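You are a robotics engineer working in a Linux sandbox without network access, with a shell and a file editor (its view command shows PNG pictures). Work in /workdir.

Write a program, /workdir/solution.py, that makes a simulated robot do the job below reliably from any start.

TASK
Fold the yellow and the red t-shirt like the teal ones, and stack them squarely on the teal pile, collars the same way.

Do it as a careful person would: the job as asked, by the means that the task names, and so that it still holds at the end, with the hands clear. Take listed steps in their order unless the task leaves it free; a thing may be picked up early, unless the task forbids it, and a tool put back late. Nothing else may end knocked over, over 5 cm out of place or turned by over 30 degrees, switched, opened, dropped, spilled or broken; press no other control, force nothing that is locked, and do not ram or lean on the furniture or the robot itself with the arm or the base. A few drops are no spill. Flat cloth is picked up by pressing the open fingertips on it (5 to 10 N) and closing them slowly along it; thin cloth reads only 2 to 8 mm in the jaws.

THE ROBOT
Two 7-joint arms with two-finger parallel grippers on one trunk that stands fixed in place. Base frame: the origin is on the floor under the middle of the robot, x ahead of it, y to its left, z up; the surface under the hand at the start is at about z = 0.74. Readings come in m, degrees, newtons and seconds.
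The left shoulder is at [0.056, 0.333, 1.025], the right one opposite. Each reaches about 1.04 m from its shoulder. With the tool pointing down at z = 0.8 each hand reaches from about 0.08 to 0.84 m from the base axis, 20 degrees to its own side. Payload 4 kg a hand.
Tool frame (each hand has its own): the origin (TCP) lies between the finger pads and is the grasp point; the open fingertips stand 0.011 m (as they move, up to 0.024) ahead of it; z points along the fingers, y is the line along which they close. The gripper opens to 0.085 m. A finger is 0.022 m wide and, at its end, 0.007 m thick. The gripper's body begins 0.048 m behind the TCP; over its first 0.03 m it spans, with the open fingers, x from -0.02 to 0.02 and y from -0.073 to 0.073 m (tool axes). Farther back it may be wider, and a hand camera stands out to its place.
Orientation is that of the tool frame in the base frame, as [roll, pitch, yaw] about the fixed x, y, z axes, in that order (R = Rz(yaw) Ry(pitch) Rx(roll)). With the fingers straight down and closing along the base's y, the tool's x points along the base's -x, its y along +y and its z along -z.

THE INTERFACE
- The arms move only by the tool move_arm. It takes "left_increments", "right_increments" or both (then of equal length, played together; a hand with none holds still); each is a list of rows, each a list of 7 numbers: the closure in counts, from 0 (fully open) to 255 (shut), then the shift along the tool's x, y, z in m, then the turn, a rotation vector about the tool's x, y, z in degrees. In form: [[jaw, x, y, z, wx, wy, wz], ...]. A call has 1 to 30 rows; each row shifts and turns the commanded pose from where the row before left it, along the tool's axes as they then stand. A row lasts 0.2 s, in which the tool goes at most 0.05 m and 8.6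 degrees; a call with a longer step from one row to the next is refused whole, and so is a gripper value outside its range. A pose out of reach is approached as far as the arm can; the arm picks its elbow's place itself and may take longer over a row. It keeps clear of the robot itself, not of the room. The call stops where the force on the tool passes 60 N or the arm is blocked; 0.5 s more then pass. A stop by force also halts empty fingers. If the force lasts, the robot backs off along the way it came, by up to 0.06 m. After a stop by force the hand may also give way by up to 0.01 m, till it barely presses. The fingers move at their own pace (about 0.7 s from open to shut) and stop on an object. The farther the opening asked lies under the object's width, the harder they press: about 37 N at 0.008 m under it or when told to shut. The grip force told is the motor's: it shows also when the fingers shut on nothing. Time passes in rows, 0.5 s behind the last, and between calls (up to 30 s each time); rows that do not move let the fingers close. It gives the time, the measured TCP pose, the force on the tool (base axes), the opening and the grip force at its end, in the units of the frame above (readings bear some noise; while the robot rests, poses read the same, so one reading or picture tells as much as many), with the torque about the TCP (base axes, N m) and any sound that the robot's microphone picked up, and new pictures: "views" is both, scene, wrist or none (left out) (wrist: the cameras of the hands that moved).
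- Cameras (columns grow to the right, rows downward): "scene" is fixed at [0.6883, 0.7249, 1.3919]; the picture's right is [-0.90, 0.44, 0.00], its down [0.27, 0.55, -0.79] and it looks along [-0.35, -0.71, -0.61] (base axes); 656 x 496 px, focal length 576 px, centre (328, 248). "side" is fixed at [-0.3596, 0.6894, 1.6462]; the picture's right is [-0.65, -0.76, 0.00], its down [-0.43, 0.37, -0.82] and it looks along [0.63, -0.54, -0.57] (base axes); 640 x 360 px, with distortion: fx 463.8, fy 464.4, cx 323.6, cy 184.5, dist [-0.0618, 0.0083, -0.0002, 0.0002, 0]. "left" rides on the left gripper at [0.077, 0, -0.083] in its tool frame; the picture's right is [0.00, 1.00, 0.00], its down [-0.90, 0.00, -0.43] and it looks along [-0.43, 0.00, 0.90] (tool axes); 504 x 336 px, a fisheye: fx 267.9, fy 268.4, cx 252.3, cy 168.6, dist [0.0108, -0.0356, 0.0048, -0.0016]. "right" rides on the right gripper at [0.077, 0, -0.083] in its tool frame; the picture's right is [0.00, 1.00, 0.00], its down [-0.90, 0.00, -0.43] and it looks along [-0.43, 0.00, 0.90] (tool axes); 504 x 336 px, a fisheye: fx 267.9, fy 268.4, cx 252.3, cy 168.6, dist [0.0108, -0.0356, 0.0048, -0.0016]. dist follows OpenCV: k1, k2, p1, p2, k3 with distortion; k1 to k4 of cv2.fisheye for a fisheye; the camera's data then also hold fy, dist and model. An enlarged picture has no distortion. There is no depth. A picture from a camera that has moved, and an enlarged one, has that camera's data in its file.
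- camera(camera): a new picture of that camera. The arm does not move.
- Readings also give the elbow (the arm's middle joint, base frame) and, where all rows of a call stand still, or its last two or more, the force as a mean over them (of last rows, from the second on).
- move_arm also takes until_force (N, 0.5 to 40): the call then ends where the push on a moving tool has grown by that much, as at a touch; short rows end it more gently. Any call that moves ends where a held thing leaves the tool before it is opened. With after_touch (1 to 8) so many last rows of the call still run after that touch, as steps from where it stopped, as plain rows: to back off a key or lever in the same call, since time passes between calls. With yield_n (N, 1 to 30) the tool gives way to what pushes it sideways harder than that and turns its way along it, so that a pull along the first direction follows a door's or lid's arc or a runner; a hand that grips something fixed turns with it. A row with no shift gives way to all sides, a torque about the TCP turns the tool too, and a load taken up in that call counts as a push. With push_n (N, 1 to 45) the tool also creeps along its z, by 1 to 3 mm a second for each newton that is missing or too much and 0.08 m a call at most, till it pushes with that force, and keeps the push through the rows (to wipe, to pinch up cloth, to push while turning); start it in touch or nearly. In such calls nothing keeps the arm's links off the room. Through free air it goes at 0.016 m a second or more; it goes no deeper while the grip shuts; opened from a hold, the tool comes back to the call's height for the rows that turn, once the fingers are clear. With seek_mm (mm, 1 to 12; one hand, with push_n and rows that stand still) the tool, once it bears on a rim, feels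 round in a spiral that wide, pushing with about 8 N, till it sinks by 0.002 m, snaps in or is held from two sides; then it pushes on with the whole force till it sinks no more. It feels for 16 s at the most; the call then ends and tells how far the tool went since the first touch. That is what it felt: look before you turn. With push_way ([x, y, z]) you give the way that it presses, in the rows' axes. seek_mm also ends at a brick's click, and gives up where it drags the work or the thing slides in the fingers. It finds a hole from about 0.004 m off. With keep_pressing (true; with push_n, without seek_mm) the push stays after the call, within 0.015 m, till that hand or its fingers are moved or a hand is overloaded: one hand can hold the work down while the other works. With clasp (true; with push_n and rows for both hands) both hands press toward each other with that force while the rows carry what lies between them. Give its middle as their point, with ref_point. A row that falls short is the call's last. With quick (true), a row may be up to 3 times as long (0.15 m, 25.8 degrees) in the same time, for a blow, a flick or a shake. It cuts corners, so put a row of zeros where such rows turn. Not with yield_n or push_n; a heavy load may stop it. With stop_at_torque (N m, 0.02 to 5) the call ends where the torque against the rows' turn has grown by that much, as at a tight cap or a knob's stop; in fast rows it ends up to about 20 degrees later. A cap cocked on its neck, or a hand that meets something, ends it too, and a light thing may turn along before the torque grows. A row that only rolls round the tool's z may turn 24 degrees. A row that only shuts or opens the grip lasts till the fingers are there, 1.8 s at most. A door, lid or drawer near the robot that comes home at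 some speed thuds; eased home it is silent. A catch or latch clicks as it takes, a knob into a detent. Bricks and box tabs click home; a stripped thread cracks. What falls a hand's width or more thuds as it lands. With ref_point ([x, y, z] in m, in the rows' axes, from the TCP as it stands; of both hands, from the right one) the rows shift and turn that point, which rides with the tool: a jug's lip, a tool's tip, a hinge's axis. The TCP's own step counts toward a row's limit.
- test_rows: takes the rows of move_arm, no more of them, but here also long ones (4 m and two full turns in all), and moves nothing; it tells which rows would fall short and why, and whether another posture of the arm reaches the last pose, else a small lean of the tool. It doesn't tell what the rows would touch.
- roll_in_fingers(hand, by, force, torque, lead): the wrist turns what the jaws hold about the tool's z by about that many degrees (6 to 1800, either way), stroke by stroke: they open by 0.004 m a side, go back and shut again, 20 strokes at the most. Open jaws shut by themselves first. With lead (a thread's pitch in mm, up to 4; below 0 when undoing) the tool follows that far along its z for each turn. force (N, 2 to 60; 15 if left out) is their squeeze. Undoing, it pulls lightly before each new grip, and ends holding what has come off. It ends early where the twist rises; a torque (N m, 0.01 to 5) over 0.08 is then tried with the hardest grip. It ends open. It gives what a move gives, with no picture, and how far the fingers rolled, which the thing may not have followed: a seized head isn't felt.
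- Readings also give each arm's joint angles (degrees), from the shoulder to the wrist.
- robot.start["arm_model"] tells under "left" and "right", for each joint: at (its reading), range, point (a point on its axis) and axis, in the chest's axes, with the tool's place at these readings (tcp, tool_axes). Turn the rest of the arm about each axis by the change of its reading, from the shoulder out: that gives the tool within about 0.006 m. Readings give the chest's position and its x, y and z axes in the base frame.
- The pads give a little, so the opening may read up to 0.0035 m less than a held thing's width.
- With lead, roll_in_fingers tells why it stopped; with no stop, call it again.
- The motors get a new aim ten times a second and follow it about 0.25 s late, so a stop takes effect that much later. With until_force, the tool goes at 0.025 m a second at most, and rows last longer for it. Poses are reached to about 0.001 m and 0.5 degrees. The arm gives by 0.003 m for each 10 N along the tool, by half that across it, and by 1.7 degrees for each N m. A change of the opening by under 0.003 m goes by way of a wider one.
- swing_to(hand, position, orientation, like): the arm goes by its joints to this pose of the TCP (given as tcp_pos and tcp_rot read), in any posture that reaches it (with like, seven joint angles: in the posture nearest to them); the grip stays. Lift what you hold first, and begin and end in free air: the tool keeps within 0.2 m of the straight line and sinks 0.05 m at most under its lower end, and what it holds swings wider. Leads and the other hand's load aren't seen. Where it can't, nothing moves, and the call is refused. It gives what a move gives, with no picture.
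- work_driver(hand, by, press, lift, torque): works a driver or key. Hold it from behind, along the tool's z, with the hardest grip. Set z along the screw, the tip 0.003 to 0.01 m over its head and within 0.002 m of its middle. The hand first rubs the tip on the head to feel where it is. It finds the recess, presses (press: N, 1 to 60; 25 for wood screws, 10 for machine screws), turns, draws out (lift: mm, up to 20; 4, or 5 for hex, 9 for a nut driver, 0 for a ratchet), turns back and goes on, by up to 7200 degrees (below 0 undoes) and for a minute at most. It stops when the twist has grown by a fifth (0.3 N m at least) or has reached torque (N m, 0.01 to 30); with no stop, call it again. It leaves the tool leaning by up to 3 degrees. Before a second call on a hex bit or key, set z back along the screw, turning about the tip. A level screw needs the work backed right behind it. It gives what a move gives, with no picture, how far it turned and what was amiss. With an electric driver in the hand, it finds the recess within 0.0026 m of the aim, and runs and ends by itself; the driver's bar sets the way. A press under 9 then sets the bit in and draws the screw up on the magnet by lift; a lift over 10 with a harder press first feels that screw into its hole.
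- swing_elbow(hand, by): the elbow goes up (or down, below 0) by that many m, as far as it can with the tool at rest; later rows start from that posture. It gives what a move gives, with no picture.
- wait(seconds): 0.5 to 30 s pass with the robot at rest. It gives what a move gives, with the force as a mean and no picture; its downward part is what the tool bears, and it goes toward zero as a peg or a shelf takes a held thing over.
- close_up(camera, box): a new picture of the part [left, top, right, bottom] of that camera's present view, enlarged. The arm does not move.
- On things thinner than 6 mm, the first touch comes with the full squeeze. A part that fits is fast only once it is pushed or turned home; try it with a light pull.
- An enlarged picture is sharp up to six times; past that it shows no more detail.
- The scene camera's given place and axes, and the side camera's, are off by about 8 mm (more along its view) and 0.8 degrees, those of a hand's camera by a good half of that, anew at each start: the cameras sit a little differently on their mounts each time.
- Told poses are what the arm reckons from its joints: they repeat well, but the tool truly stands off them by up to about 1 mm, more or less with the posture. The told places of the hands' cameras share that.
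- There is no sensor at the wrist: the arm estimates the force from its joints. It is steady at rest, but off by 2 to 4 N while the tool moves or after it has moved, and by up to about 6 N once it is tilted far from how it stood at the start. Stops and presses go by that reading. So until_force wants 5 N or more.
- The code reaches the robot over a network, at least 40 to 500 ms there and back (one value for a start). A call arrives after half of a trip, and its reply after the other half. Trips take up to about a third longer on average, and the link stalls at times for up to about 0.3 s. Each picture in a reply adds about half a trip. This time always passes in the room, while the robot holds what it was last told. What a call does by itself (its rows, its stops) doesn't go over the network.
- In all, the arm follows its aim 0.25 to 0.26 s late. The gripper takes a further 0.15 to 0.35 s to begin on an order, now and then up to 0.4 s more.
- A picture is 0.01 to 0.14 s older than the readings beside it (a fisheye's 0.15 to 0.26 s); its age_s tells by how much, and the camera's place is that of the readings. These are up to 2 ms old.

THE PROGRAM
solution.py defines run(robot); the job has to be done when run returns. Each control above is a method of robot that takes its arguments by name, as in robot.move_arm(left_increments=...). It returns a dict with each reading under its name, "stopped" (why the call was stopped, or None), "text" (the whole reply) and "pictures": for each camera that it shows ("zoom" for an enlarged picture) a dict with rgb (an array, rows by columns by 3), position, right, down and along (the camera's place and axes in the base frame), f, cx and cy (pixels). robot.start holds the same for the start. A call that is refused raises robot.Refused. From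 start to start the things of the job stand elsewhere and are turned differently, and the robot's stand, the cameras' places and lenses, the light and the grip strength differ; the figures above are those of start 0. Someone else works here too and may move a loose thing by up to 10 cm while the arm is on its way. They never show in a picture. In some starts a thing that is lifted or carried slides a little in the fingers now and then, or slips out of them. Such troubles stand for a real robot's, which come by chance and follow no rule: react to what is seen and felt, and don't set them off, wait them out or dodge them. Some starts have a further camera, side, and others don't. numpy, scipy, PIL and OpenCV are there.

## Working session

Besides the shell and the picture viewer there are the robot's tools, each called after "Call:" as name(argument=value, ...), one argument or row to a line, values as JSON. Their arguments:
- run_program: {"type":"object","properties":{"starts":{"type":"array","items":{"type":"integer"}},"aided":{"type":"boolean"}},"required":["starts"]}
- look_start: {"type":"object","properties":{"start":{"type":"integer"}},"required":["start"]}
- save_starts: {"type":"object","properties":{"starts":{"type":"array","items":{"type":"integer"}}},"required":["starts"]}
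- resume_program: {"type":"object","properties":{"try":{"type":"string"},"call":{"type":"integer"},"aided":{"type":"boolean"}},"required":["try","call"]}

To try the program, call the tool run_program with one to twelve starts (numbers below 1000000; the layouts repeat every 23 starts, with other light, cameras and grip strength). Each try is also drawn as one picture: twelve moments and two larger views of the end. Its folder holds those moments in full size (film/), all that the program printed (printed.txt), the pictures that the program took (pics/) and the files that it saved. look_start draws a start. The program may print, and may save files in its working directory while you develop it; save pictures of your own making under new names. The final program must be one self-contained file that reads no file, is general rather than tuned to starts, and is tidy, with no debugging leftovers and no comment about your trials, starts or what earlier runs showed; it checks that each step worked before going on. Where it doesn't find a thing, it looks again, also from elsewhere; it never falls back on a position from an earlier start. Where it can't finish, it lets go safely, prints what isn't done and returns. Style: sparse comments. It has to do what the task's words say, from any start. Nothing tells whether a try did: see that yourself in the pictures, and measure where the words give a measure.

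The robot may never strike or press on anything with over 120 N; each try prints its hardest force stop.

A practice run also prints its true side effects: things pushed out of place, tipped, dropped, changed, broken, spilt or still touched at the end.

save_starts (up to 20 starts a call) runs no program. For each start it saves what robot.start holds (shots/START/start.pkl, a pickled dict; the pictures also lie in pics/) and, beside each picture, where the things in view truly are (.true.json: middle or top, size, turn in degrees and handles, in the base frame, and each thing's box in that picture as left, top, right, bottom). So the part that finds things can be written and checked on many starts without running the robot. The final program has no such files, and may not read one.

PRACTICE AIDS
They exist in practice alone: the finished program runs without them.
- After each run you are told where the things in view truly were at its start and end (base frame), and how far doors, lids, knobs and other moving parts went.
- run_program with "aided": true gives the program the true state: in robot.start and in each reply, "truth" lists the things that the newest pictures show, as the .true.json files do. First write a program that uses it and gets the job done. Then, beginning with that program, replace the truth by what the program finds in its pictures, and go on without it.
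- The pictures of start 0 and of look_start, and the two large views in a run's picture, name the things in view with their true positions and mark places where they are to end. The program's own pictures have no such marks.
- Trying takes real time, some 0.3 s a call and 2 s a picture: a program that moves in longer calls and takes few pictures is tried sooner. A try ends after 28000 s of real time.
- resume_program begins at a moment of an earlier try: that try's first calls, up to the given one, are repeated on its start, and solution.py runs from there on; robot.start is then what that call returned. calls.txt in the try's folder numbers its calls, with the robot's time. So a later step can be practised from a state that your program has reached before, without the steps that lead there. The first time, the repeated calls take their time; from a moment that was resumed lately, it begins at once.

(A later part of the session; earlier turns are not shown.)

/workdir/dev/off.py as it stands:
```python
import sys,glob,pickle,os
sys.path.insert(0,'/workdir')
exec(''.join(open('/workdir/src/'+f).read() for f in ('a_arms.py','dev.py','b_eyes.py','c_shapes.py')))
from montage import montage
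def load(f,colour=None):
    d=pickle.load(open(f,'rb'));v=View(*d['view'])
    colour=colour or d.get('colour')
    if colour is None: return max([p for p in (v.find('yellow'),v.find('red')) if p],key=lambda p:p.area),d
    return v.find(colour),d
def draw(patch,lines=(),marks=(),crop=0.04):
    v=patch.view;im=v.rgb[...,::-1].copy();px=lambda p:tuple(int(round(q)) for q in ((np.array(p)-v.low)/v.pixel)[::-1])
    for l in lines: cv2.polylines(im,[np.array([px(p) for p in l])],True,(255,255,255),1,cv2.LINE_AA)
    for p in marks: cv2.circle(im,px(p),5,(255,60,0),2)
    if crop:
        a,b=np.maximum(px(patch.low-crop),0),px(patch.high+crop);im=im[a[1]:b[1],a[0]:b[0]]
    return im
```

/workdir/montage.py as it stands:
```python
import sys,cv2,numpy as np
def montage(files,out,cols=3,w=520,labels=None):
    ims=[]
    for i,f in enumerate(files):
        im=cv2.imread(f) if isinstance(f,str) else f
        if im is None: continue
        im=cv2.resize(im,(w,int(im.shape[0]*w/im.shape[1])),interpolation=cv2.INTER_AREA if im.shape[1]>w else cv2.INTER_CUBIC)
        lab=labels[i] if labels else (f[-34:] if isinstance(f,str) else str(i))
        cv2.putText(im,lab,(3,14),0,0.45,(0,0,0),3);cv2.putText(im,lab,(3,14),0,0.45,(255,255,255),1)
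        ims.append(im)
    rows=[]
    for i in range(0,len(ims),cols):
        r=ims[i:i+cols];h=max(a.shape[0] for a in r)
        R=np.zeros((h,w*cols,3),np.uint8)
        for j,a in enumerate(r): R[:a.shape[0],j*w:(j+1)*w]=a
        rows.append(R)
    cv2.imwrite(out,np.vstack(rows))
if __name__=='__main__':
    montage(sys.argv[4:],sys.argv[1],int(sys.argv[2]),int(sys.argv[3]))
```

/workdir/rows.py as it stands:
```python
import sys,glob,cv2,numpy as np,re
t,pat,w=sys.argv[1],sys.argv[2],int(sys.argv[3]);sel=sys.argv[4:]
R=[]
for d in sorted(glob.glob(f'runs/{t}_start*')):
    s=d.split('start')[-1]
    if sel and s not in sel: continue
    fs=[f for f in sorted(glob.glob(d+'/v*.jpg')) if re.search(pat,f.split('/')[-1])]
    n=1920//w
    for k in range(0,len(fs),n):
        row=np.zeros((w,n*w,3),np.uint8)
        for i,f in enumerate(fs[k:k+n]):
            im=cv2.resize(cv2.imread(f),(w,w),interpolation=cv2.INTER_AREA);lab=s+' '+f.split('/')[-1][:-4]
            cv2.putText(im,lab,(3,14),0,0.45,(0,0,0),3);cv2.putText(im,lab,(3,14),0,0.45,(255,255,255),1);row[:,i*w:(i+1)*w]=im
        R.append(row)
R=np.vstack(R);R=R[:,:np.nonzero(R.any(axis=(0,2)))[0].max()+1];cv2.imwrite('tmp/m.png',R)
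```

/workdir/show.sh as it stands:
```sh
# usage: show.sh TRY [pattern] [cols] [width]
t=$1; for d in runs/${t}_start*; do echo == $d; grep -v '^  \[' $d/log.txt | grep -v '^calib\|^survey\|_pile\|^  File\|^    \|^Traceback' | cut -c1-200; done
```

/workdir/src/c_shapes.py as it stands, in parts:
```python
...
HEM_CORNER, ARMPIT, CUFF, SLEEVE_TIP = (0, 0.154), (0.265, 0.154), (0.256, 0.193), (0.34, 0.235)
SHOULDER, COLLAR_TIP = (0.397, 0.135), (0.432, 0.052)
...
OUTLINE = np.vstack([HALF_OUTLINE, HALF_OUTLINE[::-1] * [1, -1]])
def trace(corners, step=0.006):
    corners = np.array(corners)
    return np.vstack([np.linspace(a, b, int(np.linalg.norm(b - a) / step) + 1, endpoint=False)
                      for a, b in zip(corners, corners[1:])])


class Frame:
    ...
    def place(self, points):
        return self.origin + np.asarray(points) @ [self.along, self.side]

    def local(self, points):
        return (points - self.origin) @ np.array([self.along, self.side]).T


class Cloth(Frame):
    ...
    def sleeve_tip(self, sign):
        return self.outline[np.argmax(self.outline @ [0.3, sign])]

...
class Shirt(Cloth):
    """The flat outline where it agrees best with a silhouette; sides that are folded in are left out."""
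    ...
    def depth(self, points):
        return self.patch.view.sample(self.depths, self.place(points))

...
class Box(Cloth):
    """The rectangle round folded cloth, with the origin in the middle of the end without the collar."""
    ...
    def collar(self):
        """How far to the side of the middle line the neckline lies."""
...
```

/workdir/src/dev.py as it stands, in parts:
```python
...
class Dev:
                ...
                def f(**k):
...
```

Call:
run_program(
  starts=[24,25,26,30,31,33,41,43],
  aided=true,
)

```text
start 24: the program ran to its end; ended at 791 s after 298 calls; force stops 0; side effects: none; picture: runs/024_start24/film.png
truly, at the start (base frame, m): yellow t-shirt middle [0.526, 0.305, 0.766], its own corners (two of the hem, then the upper outer ends) [[0.541, 0.293, 0.741], [0.525, 0.358, 0.741], [0.515, 0.399, 0.745], [0.568, 0.215, 0.741]], the middle of its top edge [0.559, 0.415, 0.741], 24% lying open; red t-shirt middle [0.749, -0.368, 0.766], its own corners (two of the hem, then the upper outer ends) [[0.766, -0.359, 0.741], [0.7, -0.347, 0.741], [0.658, -0.34, 0.745], [0.848, -0.365, 0.741]], the middle of its top edge [0.661, -0.293, 0.741], 24% lying open; folded teal t-shirt middle [0.435, -0.385, 0.771], turned -89.0 degrees; folded teal t-shirt middle [0.445, -0.38, 0.75], turned -91.0 degrees
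truly, at the end (base frame, m): yellow t-shirt middle [0.456, -0.363, 0.767], its own corners (two of the hem, then the upper outer ends) [[0.364, -0.557, 0.742], [0.56, -0.574, 0.742], [0.534, -0.249, 0.741], [0.436, -0.267, 0.747]], the middle of its top edge [0.415, -0.188, 0.742], 55% lying open; red t-shirt middle [0.453, -0.368, 0.786], its own corners (two of the hem, then the upper outer ends) [[0.36, -0.542, 0.766], [0.546, -0.57, 0.747], [0.529, -0.241, 0.766], [0.431, -0.263, 0.765]], the middle of its top edge [0.42, -0.202, 0.749], 56% lying open

start 25: the program ran to its end; ended at 343 s after 113 calls; force stops 0; side effects: none; picture: runs/024_start25/film.png
truly, at the start (base frame, m): yellow t-shirt middle [0.634, 0.244, 0.766], its own corners (two of the hem, then the upper outer ends) [[0.653, 0.242, 0.741], [0.605, 0.288, 0.741], [0.574, 0.317, 0.745], [0.717, 0.19, 0.741]], the middle of its top edge [0.603, 0.354, 0.741], 24% lying open; red t-shirt middle [0.797, -0.461, 0.766], its own corners (two of the hem, then the upper outer ends) [[0.816, -0.467, 0.741], [0.778, -0.412, 0.741], [0.754, -0.377, 0.745], [0.868, -0.53, 0.741]], the middle of its top edge [0.79, -0.347, 0.741], 24% lying open; folded teal t-shirt middle [0.485, -0.484, 0.771], turned -89.0 degrees; folded teal t-shirt middle [0.495, -0.48, 0.75], turned -91.0 degrees
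truly, at the end (base frame, m): yellow t-shirt middle [0.592, -0.034, 0.749], its own corners (two of the hem, then the upper outer ends) [[0.785, -0.086, 0.757], [0.748, -0.171, 0.752], [0.519, -0.002, 0.768], [0.477, -0.029, 0.751]], the middle of its top edge [0.414, 0.009, 0.743], 45% lying open; red t-shirt middle [0.797, -0.461, 0.766], its own corners (two of the hem, then the upper outer ends) [[0.816, -0.467, 0.741], [0.778, -0.412, 0.741], [0.754, -0.377, 0.745], [0.868, -0.53, 0.741]], the middle of its top edge [0.79, -0.347, 0.741], 24% lying open; folded teal t-shirt middle [0.485, -0.484, 0.771], turned -89.0 degrees; folded teal t-shirt middle [0.495, -0.48, 0.75], turned -91.0 degrees

start 26: the program ran to its end; ended at 407 s after 141 calls; force stops 0; side effects: none; picture: runs/024_start26/film.png
truly, at the start (base frame, m): yellow t-shirt middle [0.482, 0.319, 0.766], its own corners (two of the hem, then the upper outer ends) [[0.497, 0.307, 0.741], [0.481, 0.372, 0.741], [0.471, 0.413, 0.745], [0.525, 0.229, 0.741]], the middle of its top edge [0.515, 0.429, 0.741], 24% lying open; red t-shirt middle [0.756, -0.397, 0.766], its own corners (two of the hem, then the upper outer ends) [[0.775, -0.398, 0.741], [0.725, -0.354, 0.741], [0.693, -0.326, 0.745], [0.841, -0.447, 0.741]], the middle of its top edge [0.72, -0.288, 0.741], 24% lying open; folded teal t-shirt middle [0.435, -0.385, 0.771], turned -89.0 degrees; folded teal t-shirt middle [0.445, -0.381, 0.75], turned -91.0 degrees
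truly, at the end (base frame, m): yellow t-shirt middle [0.568, 0.007, 0.749], its own corners (two of the hem, then the upper outer ends) [[0.793, 0.044, 0.742], [0.752, -0.088, 0.756], [0.488, 0.087, 0.75], [0.479, 0.097, 0.76]], the middle of its top edge [0.408, 0.098, 0.742], 49% lying open; red t-shirt middle [0.756, -0.397, 0.766], its own corners (two of the hem, then the upper outer ends) [[0.775, -0.398, 0.741], [0.725, -0.354, 0.741], [0.693, -0.326, 0.745], [0.841, -0.447, 0.741]], the middle of its top edge [0.72, -0.288, 0.741], 24% lying open; folded teal t-shirt middle [0.435, -0.385, 0.771], turned -89.0 degrees; folded teal t-shirt middle [0.445, -0.381, 0.75], turned -91.0 degrees

start 30: the program ran to its end; ended at 377 s after 126 calls; force stops 0; side effects: none; picture: runs/024_start30/film.png
truly, at the start (base frame, m): yellow t-shirt middle [0.394, 0.291, 0.766], its own corners (two of the hem, then the upper outer ends) [[0.413, 0.287, 0.741], [0.371, 0.339, 0.741], [0.344, 0.372, 0.745], [0.47, 0.228, 0.741]], the middle of its top edge [0.378, 0.405, 0.741], 24% lying open; red t-shirt middle [0.64, -0.368, 0.766], its own corners (two of the hem, then the upper outer ends) [[0.658, -0.362, 0.741], [0.595, -0.34, 0.741], [0.555, -0.327, 0.745], [0.738, -0.381, 0.741]], the middle of its top edge [0.565, -0.281, 0.741], 24% lying open; folded teal t-shirt middle [0.335, -0.385, 0.771], turned -89.0 degrees
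truly, at the end (base frame, m): yellow t-shirt middle [0.439, 0.018, 0.753], its own corners (two of the hem, then the upper outer ends) [[0.343, 0.054, 0.745], [0.339, 0.014, 0.752], [0.416, 0.076, 0.752], [0.417, 0.077, 0.758]], the middle of its top edge [0.331, 0.066, 0.742], 25% lying open; red t-shirt middle [0.64, -0.368, 0.766], its own corners (two of the hem, then the upper outer ends) [[0.658, -0.362, 0.741], [0.595, -0.34, 0.741], [0.555, -0.327, 0.745], [0.738, -0.381, 0.741]], the middle of its top edge [0.565, -0.281, 0.741], 24% lying open; folded teal t-shirt middle [0.335, -0.385, 0.771], turned -89.0 degrees; folded teal t-shirt middle [0.345, -0.381, 0.75], turned -91.0 degrees

start 31: the program ran to its end; ended at 844 s after 278 calls; force stops 0; side effects: none; picture: runs/024_start31/film.png
truly, at the start (base frame, m): yellow t-shirt middle [0.464, 0.407, 0.766], its own corners (two of the hem, then the upper outer ends) [[0.483, 0.406, 0.741], [0.432, 0.449, 0.741], [0.399, 0.475, 0.745], [0.551, 0.36, 0.741]], the middle of its top edge [0.424, 0.514, 0.741], 24% lying open; red t-shirt middle [0.694, -0.265, 0.766], its own corners (two of the hem, then the upper outer ends) [[0.713, -0.262, 0.741], [0.656, -0.227, 0.741], [0.619, -0.206, 0.745], [0.787, -0.298, 0.741]], the middle of its top edge [0.64, -0.163, 0.741], 24% lying open; folded teal t-shirt middle [0.385, -0.335, 0.771], turned -89.0 degrees; folded teal t-shirt middle [0.395, -0.33, 0.75], turned -91.0 degrees
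truly, at the end (base frame, m): yellow t-shirt middle [0.385, -0.343, 0.795], its own corners (two of the hem, then the upper outer ends) [[0.43, -0.272, 0.787], [0.455, -0.384, 0.786], [0.45, -0.412, 0.792], [0.446, -0.385, 0.805]], the middle of its top edge [0.507, -0.363, 0.767], 29% lying open; red t-shirt middle [0.435, 0.063, 0.754], its own corners (two of the hem, then the upper outer ends) [[0.344, 0.121, 0.749], [0.327, 0.056, 0.753], [0.424, 0.115, 0.75], [0.421, 0.138, 0.752]], the middle of its top edge [0.323, 0.088, 0.742], 25% lying open; folded teal t-shirt middle [0.385, -0.335, 0.771], turned -89.0 degrees; folded teal t-shirt middle [0.395, -0.33, 0.75], turned -91.0 degrees

start 33: the program ran to its end; ended at 314 s after 113 calls; force stops 0; side effects: none; picture: runs/024_start33/film.png
truly, at the start (base frame, m): yellow t-shirt middle [0.609, 0.334, 0.766], its own corners (two of the hem, then the upper outer ends) [[0.628, 0.33, 0.741], [0.586, 0.382, 0.741], [0.56, 0.415, 0.745], [0.685, 0.27, 0.741]], the middle of its top edge [0.593, 0.448, 0.741], 24% lying open; red t-shirt middle [0.746, -0.377, 0.766], its own corners (two of the hem, then the upper outer ends) [[0.765, -0.374, 0.741], [0.707, -0.342, 0.741], [0.669, -0.322, 0.745], [0.841, -0.406, 0.741]], the middle of its top edge [0.687, -0.278, 0.741], 24% lying open; folded teal t-shirt middle [0.435, -0.385, 0.771], turned -89.0 degrees; folded teal t-shirt middle [0.445, -0.381, 0.75], turned -91.0 degrees
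truly, at the end (base frame, m): yellow t-shirt middle [0.534, -0.025, 0.751], its own corners (two of the hem, then the upper outer ends) [[0.721, -0.075, 0.756], [0.684, -0.155, 0.748], [0.438, -0.048, 0.752], [0.435, 0.0, 0.749]], the middle of its top edge [0.364, 0.047, 0.744], 46% lying open; red t-shirt middle [0.746, -0.377, 0.766], its own corners (two of the hem, then the upper outer ends) [[0.765, -0.374, 0.741], [0.707, -0.342, 0.741], [0.669, -0.322, 0.745], [0.841, -0.406, 0.741]], the middle of its top edge [0.687, -0.278, 0.741], 24% lying open; folded teal t-shirt middle [0.435, -0.385, 0.771], turned -89.0 degrees; folded teal t-shirt middle [0.445, -0.381, 0.75], turned -91.0 degrees

start 41: the program ran to its end; ended at 770 s after 273 calls; force stops 0; side effects: none; picture: runs/024_start41/film.png
truly, at the start (base frame, m): yellow t-shirt middle [0.662, 0.359, 0.766], its own corners (two of the hem, then the upper outer ends) [[0.68, 0.357, 0.741], [0.631, 0.403, 0.741], [0.6, 0.431, 0.745], [0.746, 0.307, 0.741]], the middle of its top edge [0.628, 0.469, 0.741], 24% lying open; red t-shirt middle [0.806, -0.37, 0.766], its own corners (two of the hem, then the upper outer ends) [[0.824, -0.368, 0.741], [0.768, -0.332, 0.741], [0.733, -0.309, 0.745], [0.898, -0.406, 0.741]], the middle of its top edge [0.754, -0.267, 0.741], 24% lying open; folded teal t-shirt middle [0.485, -0.335, 0.771], turned -89.0 degrees; folded teal t-shirt middle [0.495, -0.331, 0.75], turned -91.0 degrees
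truly, at the end (base frame, m): yellow t-shirt middle [0.474, -0.33, 0.792], its own corners (two of the hem, then the upper outer ends) [[0.521, -0.275, 0.783], [0.56, -0.37, 0.783], [0.507, -0.424, 0.782], [0.545, -0.349, 0.797]], the middle of its top edge [0.605, -0.354, 0.774], 30% lying open; red t-shirt middle [0.479, -0.329, 0.814], its own corners (two of the hem, then the upper outer ends) [[0.552, -0.25, 0.802], [0.566, -0.356, 0.801], [0.498, -0.432, 0.794], [0.558, -0.347, 0.821]], the middle of its top edge [0.595, -0.368, 0.792], 29% lying open

start 43: the program ran to its end; ended at 332 s after 109 calls; force stops 0; side effects: none; picture: runs/024_start43/film.png
truly, at the start (base frame, m): yellow t-shirt middle [0.564, 0.045, 0.766], its own corners (two of the hem, then the upper outer ends) [[0.579, 0.033, 0.741], [0.562, 0.098, 0.741], [0.551, 0.139, 0.745], [0.607, -0.044, 0.741]], the middle of its top edge [0.595, 0.155, 0.741], 24% lying open; red t-shirt middle [0.675, -0.637, 0.766], its own corners (two of the hem, then the upper outer ends) [[0.693, -0.633, 0.741], [0.634, -0.602, 0.741], [0.597, -0.583, 0.745], [0.77, -0.664, 0.741]], the middle of its top edge [0.614, -0.539, 0.741], 24% lying open; folded teal t-shirt middle [0.385, -0.635, 0.771], turned -89.0 degrees; folded teal t-shirt middle [0.395, -0.63, 0.75], turned -91.0 degrees
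truly, at the end (base frame, m): yellow t-shirt middle [0.491, -0.132, 0.75], its own corners (two of the hem, then the upper outer ends) [[0.646, -0.232, 0.745], [0.581, -0.28, 0.746], [0.372, -0.143, 0.761], [0.402, -0.129, 0.747]], the middle of its top edge [0.321, -0.054, 0.743], 46% lying open; red t-shirt middle [0.675, -0.637, 0.766], its own corners (two of the hem, then the upper outer ends) [[0.693, -0.633, 0.741], [0.634, -0.602, 0.741], [0.597, -0.583, 0.745], [0.77, -0.664, 0.741]], the middle of its top edge [0.614, -0.539, 0.741], 24% lying open; folded teal t-shirt middle [0.385, -0.635, 0.771], turned -89.0 degrees; folded teal t-shirt middle [0.395, -0.63, 0.75], turned -91.0 degrees
```

```bash
cd /workdir && sh show.sh 024 | grep -v '^span\|_lay \|_side \|^fit\|^pinch\|_strip\|^elbow\|_fold '; for d in runs/024*; do grep '^elbow' $d/log.txt | tail -1; done; python3 rows.py 024 'fold|strip|turned|packet|carry|placed' 240 24 25 26 30
```

```text
== runs/024_start24
folded 0.253 0.431 0.038 collar -0.032 [0.08, 0.087, 0.096, 0.101, 0.1, 0.1, 0.099] [0.143, 0.152, 0.152, 0.153, 0.173, 0.196, 0.14]
folded 0.175 0.428 0.012 collar 0.032 [0.05, 0.053, 0.052, 0.05, 0.057, 0.065, 0.063] [0.119, 0.123, 0.125, 0.125, 0.123, 0.116, 0.113]
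SHOW v07_turned yellow call 105 size [0.189, 0.401, 0.018, -0.002] angle -178.206 top 0.78
REFUSED swing_to it found no way there; nothing moved
REFUSED swing_to it found no way there; nothing moved
SHOW v09_carry yellow call 118 size [0.182, 0.404, 0.015] slant 40 top 0.779
SHOW v10_placed yellow call 130 size [0.204, 0.358, 0.015, -0.024] off [0.039, 0.003] turn -4.571 top 0.815
SHOW v11_placed yellow call 141 size [0.207, 0.357, 0.013, -0.024] off [0.037, 0.002] turn -4.24 top 0.814
SHOW v12_placed yellow call 149 size [0.211, 0.355, 0.013, 0.02] off [0.033, 0.002] turn -3.624 top 0.818
REFUSED swing_to it found no way there; nothing moved
folded 0.242 0.429 0.01 collar -0.03 [0.087, 0.091, 0.092, 0.091, 0.092, 0.093, 0.092] [0.148, 0.149, 0.15, 0.151, 0.155, 0.16, 0.149]
folded 0.179 0.431 0.006 collar 0.004 [0.084, 0.09, 0.09, 0.09, 0.085, 0.09, 0.08] [0.091, 0.096, 0.097, 0.095, 0.093, 0.093, 0.092]
SHOW v21_turned red call 254 size [0.239, 0.324, 0.028, -0.02] angle -138.019 top 0.797
SHOW v22_carry red call 264 size [0.193, 0.35, 0.022] slant 40 top 0.789
SHOW v23_placed red call 276 size [0.271, 0.326, 0.034, -0.04] off [0.031, -0.002] turn -26.475 top 0.845
SHOW v24_placed red call 287 size [0.265, 0.327, 0.031, -0.024] off [0.029, -0.002] turn -23.691 top 0.845
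SHOW v25_placed red call 295 size [0.218, 0.322, 0.025, 0.01] off [0.024, 0.0] turn -5.042 top 0.842
== runs/024_start25
folded 0.256 0.439 0.025 collar -0.028 [0.08, 0.093, 0.1, 0.102, 0.106, 0.109, 0.106] [0.146, 0.15, 0.15, 0.149, 0.169, 0.18, 0.154]
folded 0.174 0.439 0.01 collar 0.026 [0.053, 0.058, 0.059, 0.061, 0.062, 0.065, 0.065] [0.103, 0.112, 0.116, 0.118, 0.117, 0.115, 0.112]
SHOW v07_turned yellow call 105 size [0.399, 0.199, 0.031, -0.022] angle 143.684 top 0.784
MISHAP the cloth is not in the fingers
<run_path>.Mishap: the yellow t-shirt could not be folded

== runs/024_start26
folded 0.244 0.443 0.028 collar 0.038 [0.056, 0.066, 0.075, 0.082, 0.088, 0.095, 0.103] [0.132, 0.148, 0.15, 0.153, 0.167, 0.181, 0.188]
folded 0.183 0.456 0.015 collar -0.04 [0.064, 0.054, 0.042, 0.043, 0.049, 0.052, 0.058] [0.132, 0.135, 0.135, 0.136, 0.133, 0.129, 0.127]
SHOW v09_turned yellow call 133 size [0.428, 0.187, 0.027, -0.04] angle 157.749 top 0.786
MISHAP the cloth is not in the fingers
<run_path>.Mishap: the yellow t-shirt could not be folded

== runs/024_start30
folded 0.258 0.427 0.017 collar 0.04 [0.073, 0.083, 0.086, 0.09, 0.091, 0.095, 0.1] [0.166, 0.168, 0.167, 0.167, 0.168, 0.186, 0.173]
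folded 0.163 0.436 0.01 collar -0.02 [0.06, 0.062, 0.062, 0.059, 0.062, 0.062, 0.063] [0.096, 0.103, 0.104, 0.104, 0.102, 0.101, 0.102]
SHOW v08_turned yellow call 119 size [0.413, 0.163, 0.02, 0.014] angle 154.555 top 0.778
MISHAP the arm fell short
<run_path>.Mishap: the yellow t-shirt could not be folded

== runs/024_start31
folded 0.251 0.439 0.01 collar -0.04 [0.067, 0.078, 0.085, 0.091, 0.092, 0.09, 0.092] [0.162, 0.164, 0.166, 0.166, 0.166, 0.169, 0.175]
folded 0.171 0.433 0.008 collar 0.022 [0.057, 0.065, 0.063, 0.06, 0.063, 0.067, 0.065] [0.102, 0.107, 0.111, 0.113, 0.111, 0.105, 0.103]
SHOW v09_turned yellow call 131 size [0.399, 0.176, 0.012, 0.04] angle 151.846 top 0.782
SHOW v11_carry yellow call 145 size [0.227, 0.18, 0.005] slant 40 top 0.78
SHOW v12_placed yellow call 157 size [0.236, 0.183, 0.01, -0.022] off [0.013, -0.004] turn 1.21 top 0.819
SHOW v13_placed yellow call 168 size [0.241, 0.183, 0.009, -0.022] off [0.013, -0.004] turn 1.159 top 0.818
SHOW v14_placed yellow call 176 size [0.239, 0.184, 0.01, -0.024] off [0.009, -0.003] turn 0.472 top 0.816
folded 0.252 0.436 0.007 collar 0.04 [0.078, 0.082, 0.086, 0.088, 0.089, 0.089, 0.088] [0.166, 0.167, 0.167, 0.165, 0.166, 0.168, 0.165]
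folded 0.174 0.442 0.006 collar -0.002 [0.085, 0.087, 0.088, 0.087, 0.083, 0.087, 0.082] [0.088, 0.091, 0.092, 0.092, 0.091, 0.088, 0.085]
SHOW v22_turned red call 271 size [0.426, 0.17, 0.01, 0.022] angle 161.998 top 0.771
MISHAP the arm fell short
<run_path>.Mishap: the red t-shirt could not be folded

== runs/024_start33
folded 0.247 0.434 0.015 collar -0.006 [0.115, 0.127, 0.131, 0.123, 0.118, 0.11, 0.098] [0.12, 0.125, 0.131, 0.136, 0.141, 0.141, 0.106]
folded 0.187 0.427 0.028 collar -0.032 [0.106, 0.108, 0.112, 0.113, 0.151, 0.136, 0.118] [0.062, 0.071, 0.074, 0.065, 0.058, 0.048, 0.035]
SHOW v07_turned yellow call 105 size [0.378, 0.22, 0.016, 0.008] angle 137.909 top 0.791
MISHAP the cloth is not in the fingers
<run_path>.Mishap: the yellow t-shirt could not be folded

== runs/024_start41
folded 0.235 0.421 0.014 collar -0.04 [0.057, 0.068, 0.074, 0.079, 0.083, 0.091, 0.086] [0.148, 0.153, 0.154, 0.154, 0.167, 0.169, 0.165]
folded 0.169 0.428 0.008 collar 0.022 [0.06, 0.062, 0.065, 0.066, 0.061, 0.065, 0.061] [0.1, 0.105, 0.109, 0.108, 0.109, 0.11, 0.103]
SHOW v07_turned yellow call 107 size [0.404, 0.17, 0.02, 0.018] angle 144.244 top 0.782
SHOW v09_carry yellow call 121 size [0.223, 0.179, 0.009] slant 44 top 0.797
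SHOW v10_placed yellow call 133 size [0.231, 0.178, 0.011, -0.026] off [0.005, 0.005] turn -1.476 top 0.824
SHOW v11_placed yellow call 144 size [0.237, 0.178, 0.011, -0.03] off [0.004, 0.004] turn -0.538 top 0.821
REFUSED swing_to it found no way there; nothing moved
folded 0.245 0.43 0.003 collar -0.026 [0.092, 0.096, 0.099, 0.1, 0.098, 0.096, 0.094] [0.149, 0.149, 0.149, 0.149, 0.149, 0.15, 0.149]
folded 0.176 0.429 0.017 collar 0.026 [0.057, 0.06, 0.062, 0.063, 0.061, 0.079, 0.059] [0.114, 0.117, 0.118, 0.117, 0.115, 0.111, 0.107]
SHOW v18_turned red call 230 size [0.406, 0.176, 0.018, -0.04] angle 146.482 top 0.779
REFUSED swing_to it found no way there; nothing moved
REFUSED swing_to it found no way there; nothing moved
SHOW v19_carry red call 239 size [0.22, 0.186, 0.016] slant 46 top 0.787
SHOW v20_placed red call 251 size [0.22, 0.18, 0.016, -0.01] off [0.008, 0.013] turn 1.786 top 0.843
SHOW v21_placed red call 262 size [0.224, 0.18, 0.016, -0.004] off [0.005, 0.013] turn 0.243 top 0.843
SHOW v22_placed red call 270 size [0.226, 0.183, 0.017, -0.002] off [0.005, 0.011] turn 0.112 top 0.84
== runs/024_start43
folded 0.224 0.433 0.02 collar -0.028 [0.064, 0.073, 0.08, 0.084, 0.09, 0.096, 0.095] [0.136, 0.136, 0.138, 0.138, 0.135, 0.152, 0.159]
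folded 0.18 0.442 0.004 collar 0.026 [0.066, 0.066, 0.065, 0.067, 0.066, 0.062, 0.057] [0.115, 0.117, 0.118, 0.118, 0.116, 0.117, 0.113]
SHOW v07_turned yellow call 101 size [0.395, 0.198, 0.023, -0.024] angle 138.779 top 0.789
MISHAP the cloth is not in the fingers
<run_path>.Mishap: the yellow t-shirt could not be folded

elbow -0.504 call 125
elbow -0.451 call 128
elbow -0.458 call 35
```

```bash
cd /workdir && python3 - <<'E'
import glob,re
from montage import montage
fs=[]
for s in (24,25,26,30,31,33,41,43):
    a=sorted(glob.glob(f'runs/024_start{s}/v*.jpg'));i=[k for k,f in enumerate(a) if 'strip' in f][0];fs+=a[i-2:i+2]
montage(fs,'tmp/m.png',8,240,[f[14:-4] for f in fs])
E
```

```text
(no output)
```

View /workdir/tmp/m.png

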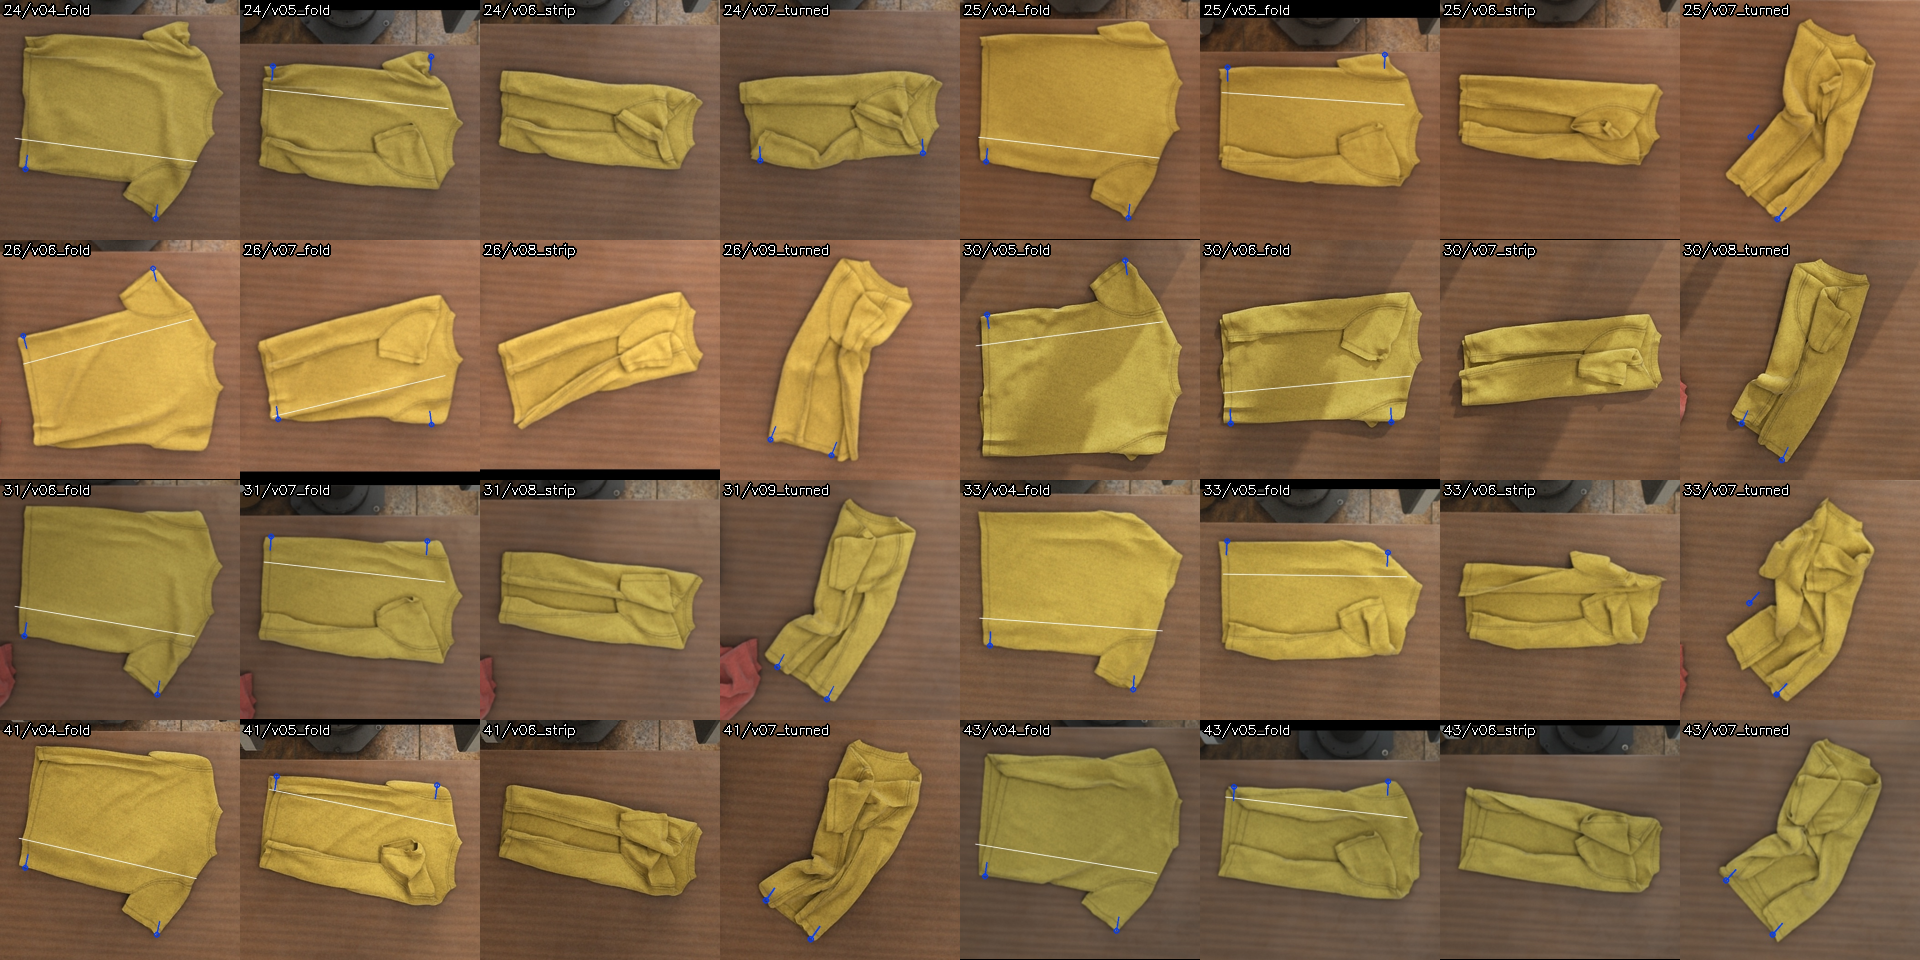

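```bash
cd /workdir; cat > tmp/t.py <<'E'
exec(open('dev/off.py').read())
ims=[]
for f in sorted(glob.glob('runs/024_start*/v*strip.pkl'))+sorted(glob.glob('runs/024_start[34]1/v*placed.pkl'))[::3]:
    p,d=load(f)
    b=Box(p,90 if 'strip' in f else 0);t=d['truth'].get(p.colour)
    print(f[14:-4],np.round([b.length,b.width,b.collar(),b.local(np.array(t['neck'][:2]))[1]],3),np.round(np.ptp(p.outline,axis=0),3),t.get('size'))
print({k:v for k,v in t.items()})
E
python3 tmp/t.py; sed -n '/v08_turned/,$p' runs/024_start30/log.txt | grep -B2 -m1 MISHAP | cut -c1-420;  sed -n '/v22_turned/,$p' runs/024_start31/log.txt | grep -B1 -m1 MISHAP | cut -c1-420; sed -n '/v06_strip/,/v07/p' runs/024_start24/log.txt | cut -c1-250 | sed -n 4,7p
```

```text
24/v06_strip [0.428 0.175 0.032 0.031] [0.214 0.441] None
24/v20_strip [0.431 0.179 0.004 0.005] [0.208 0.439] None
25/v06_strip [0.439 0.174 0.026 0.028] [0.2   0.447] None
26/v08_strip [ 0.456  0.183 -0.04  -0.02 ] [0.307 0.461] None
30/v07_strip [ 0.436  0.163 -0.02  -0.023] [0.199 0.44 ] None
31/v08_strip [0.433 0.171 0.022 0.027] [0.213 0.446] None
31/v21_strip [ 0.442  0.174 -0.002 -0.006] [0.193 0.447] None
33/v06_strip [ 0.427  0.187 -0.032  0.042] [0.216 0.447] None
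41/v06_strip [0.428 0.169 0.022 0.019] [0.238 0.433] None
41/v17_strip [0.429 0.176 0.026 0.024] [0.202 0.441] None
43/v06_strip [0.442 0.18  0.026 0.016] [0.231 0.447] None
31/v12_placed [ 0.236  0.183 -0.022 -0.027] [0.243 0.197] None
41/v10_placed [ 0.231  0.178 -0.026 -0.024] [0.241 0.199] None
41/v21_placed [ 0.224  0.18  -0.004 -0.046] [0.231 0.205] None
{'name': 'red t-shirt', 'centre': [0.481, -0.326, 0.816], 'corners': [[0.382, -0.24, 0.817], [0.388, -0.411, 0.81], [0.61, -0.381, 0.8], [0.6, -0.258, 0.795]], 'top_z': 0.843, 'own_corners': [[0.551, -0.251, 0.803], [0.564, -0.355, 0.8], [0.5, -0.426, 0.799], [0.559, -0.341, 0.818]], 'lies_open': 0.28, 'neck': [0.596, -0.365, 0.787]}
pinch 2.8 2.8
  [124] n14 t=373.8 real=811 l [0.405 0.097 0.879] e[ 56 -25 100] w2.8 F[ 0 -3 -1] q[  8  19 -24 134  -3   0 -91] r [ 0.382 -0.024  0.867] e[ 60 -28  90] w2.8 F[0 0 0] q[ 102   38   54  121    2   20 -176] right hand out of reach, approached as far as the arm can: row 11 (row 11: the arm would meet the robot's body; short by 0.01 m and 1.0 degrees)
MISHAP the arm fell short
  [276] n14 t=840.1 real=1794 l [0.379 0.142 0.847] e[ 40 -11  68] w2.7 F[ 0 -1  0] q[ 16  19 -13 138  -2   1 -97] r [0.361 0.016 0.866] e[ 56 -18  89] w3.2 F[0 2 0] q[ 105   37   51  120    4   19 -175] right hand out of reach, approached as far as the arm can: row 12 (row 12: the arm would meet the robot's body; short by 0.029 m and 1.0 degrees)
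MISHAP the arm fell short
  [100] n2 t=275.2 real=561 r [0.504 0.032 0.795] e[-1  0 -1] w85.1 F[0 0 1] q[ 30  52 -17  76  16  55 -45]
  [101] n10 t=277.9 real=571 r [0.505 0.033 0.758] e[0 0 9] w85.7 F[-1  0  2] q[ 30  55 -16  77  17  50 -45] stopped in row 10 (right hand): the force on the tool changed by as much as was asked; the commanded pose now lies on the row's line, as far 
  [102] n16 t=281.7 real=595 r [ 0.565 -0.009  0.88 ] e[-1  0 -1] w85.1 F[ 0 -1  2] q[ 14  54 -43  64  35  74  53]
  [103] swing t=288.7 right [33.0, 12.0, -48.0, 67.0, 35.0, 98.0, -73.0] [34.0, 12.0, -45.0, 67.0, 34.0, 97.0, -72.0] None
```

```bash
cd /workdir && cat > tmp/t.py <<'E'
exec(open('dev/off.py').read())
R=[]
for d in sorted(glob.glob('runs/02[124]_start*')):
    a=sorted(glob.glob(d+'/v*.pkl'))
    for i,f in enumerate(a):
        if i>1 and 'side' in a[i-1] and 'fold' not in a[i-2]:
            p,k=load(f);s=Shirt(p)
            if s.cover<.9: continue
            free=max((1,-1),key=lambda g:g*s.sleeve_tip(g)[1])
            parts=[(g,e) for g in (free,-free) for e in (((0.407,0.105),COLLAR_TIP),((0,0),(0,.14)),((.01,.154),(0.2,.154)))]+[(free,(CUFF,SLEEVE_TIP,SHOULDER))]
            e=np.array([np.sqrt(np.mean(s.depth(trace(c)*[1,g])**2)) for g,c in parts])*1000
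            R.append((np.sqrt(np.mean(e**2)),f[5:8]+'/'+f[14:20]+' '+' '.join(str(int(x)) for x in e),cv2.resize(draw(p,[s.place(OUTLINE)],crop=.02),(240,215))))
R.sort(key=lambda r:r[0]);print(np.round([r[0] for r in R],1))
montage([r[2] for r in R],'tmp/m.png',8,240,[r[1] for r in R])
E
python3 tmp/t.py
```

```text
[ 3.4  4.   4.7  5.   5.4  5.8  6.2  6.4  6.5  7.   7.2  7.2  7.2  7.4  7.4  7.4  7.5  7.6  7.9  8.2  8.4  8.7  8.7  9.   9.1  9.2  9.6 10.1 10.6 10.6 11.2 11.4 12.1 13.4 16.7]
```

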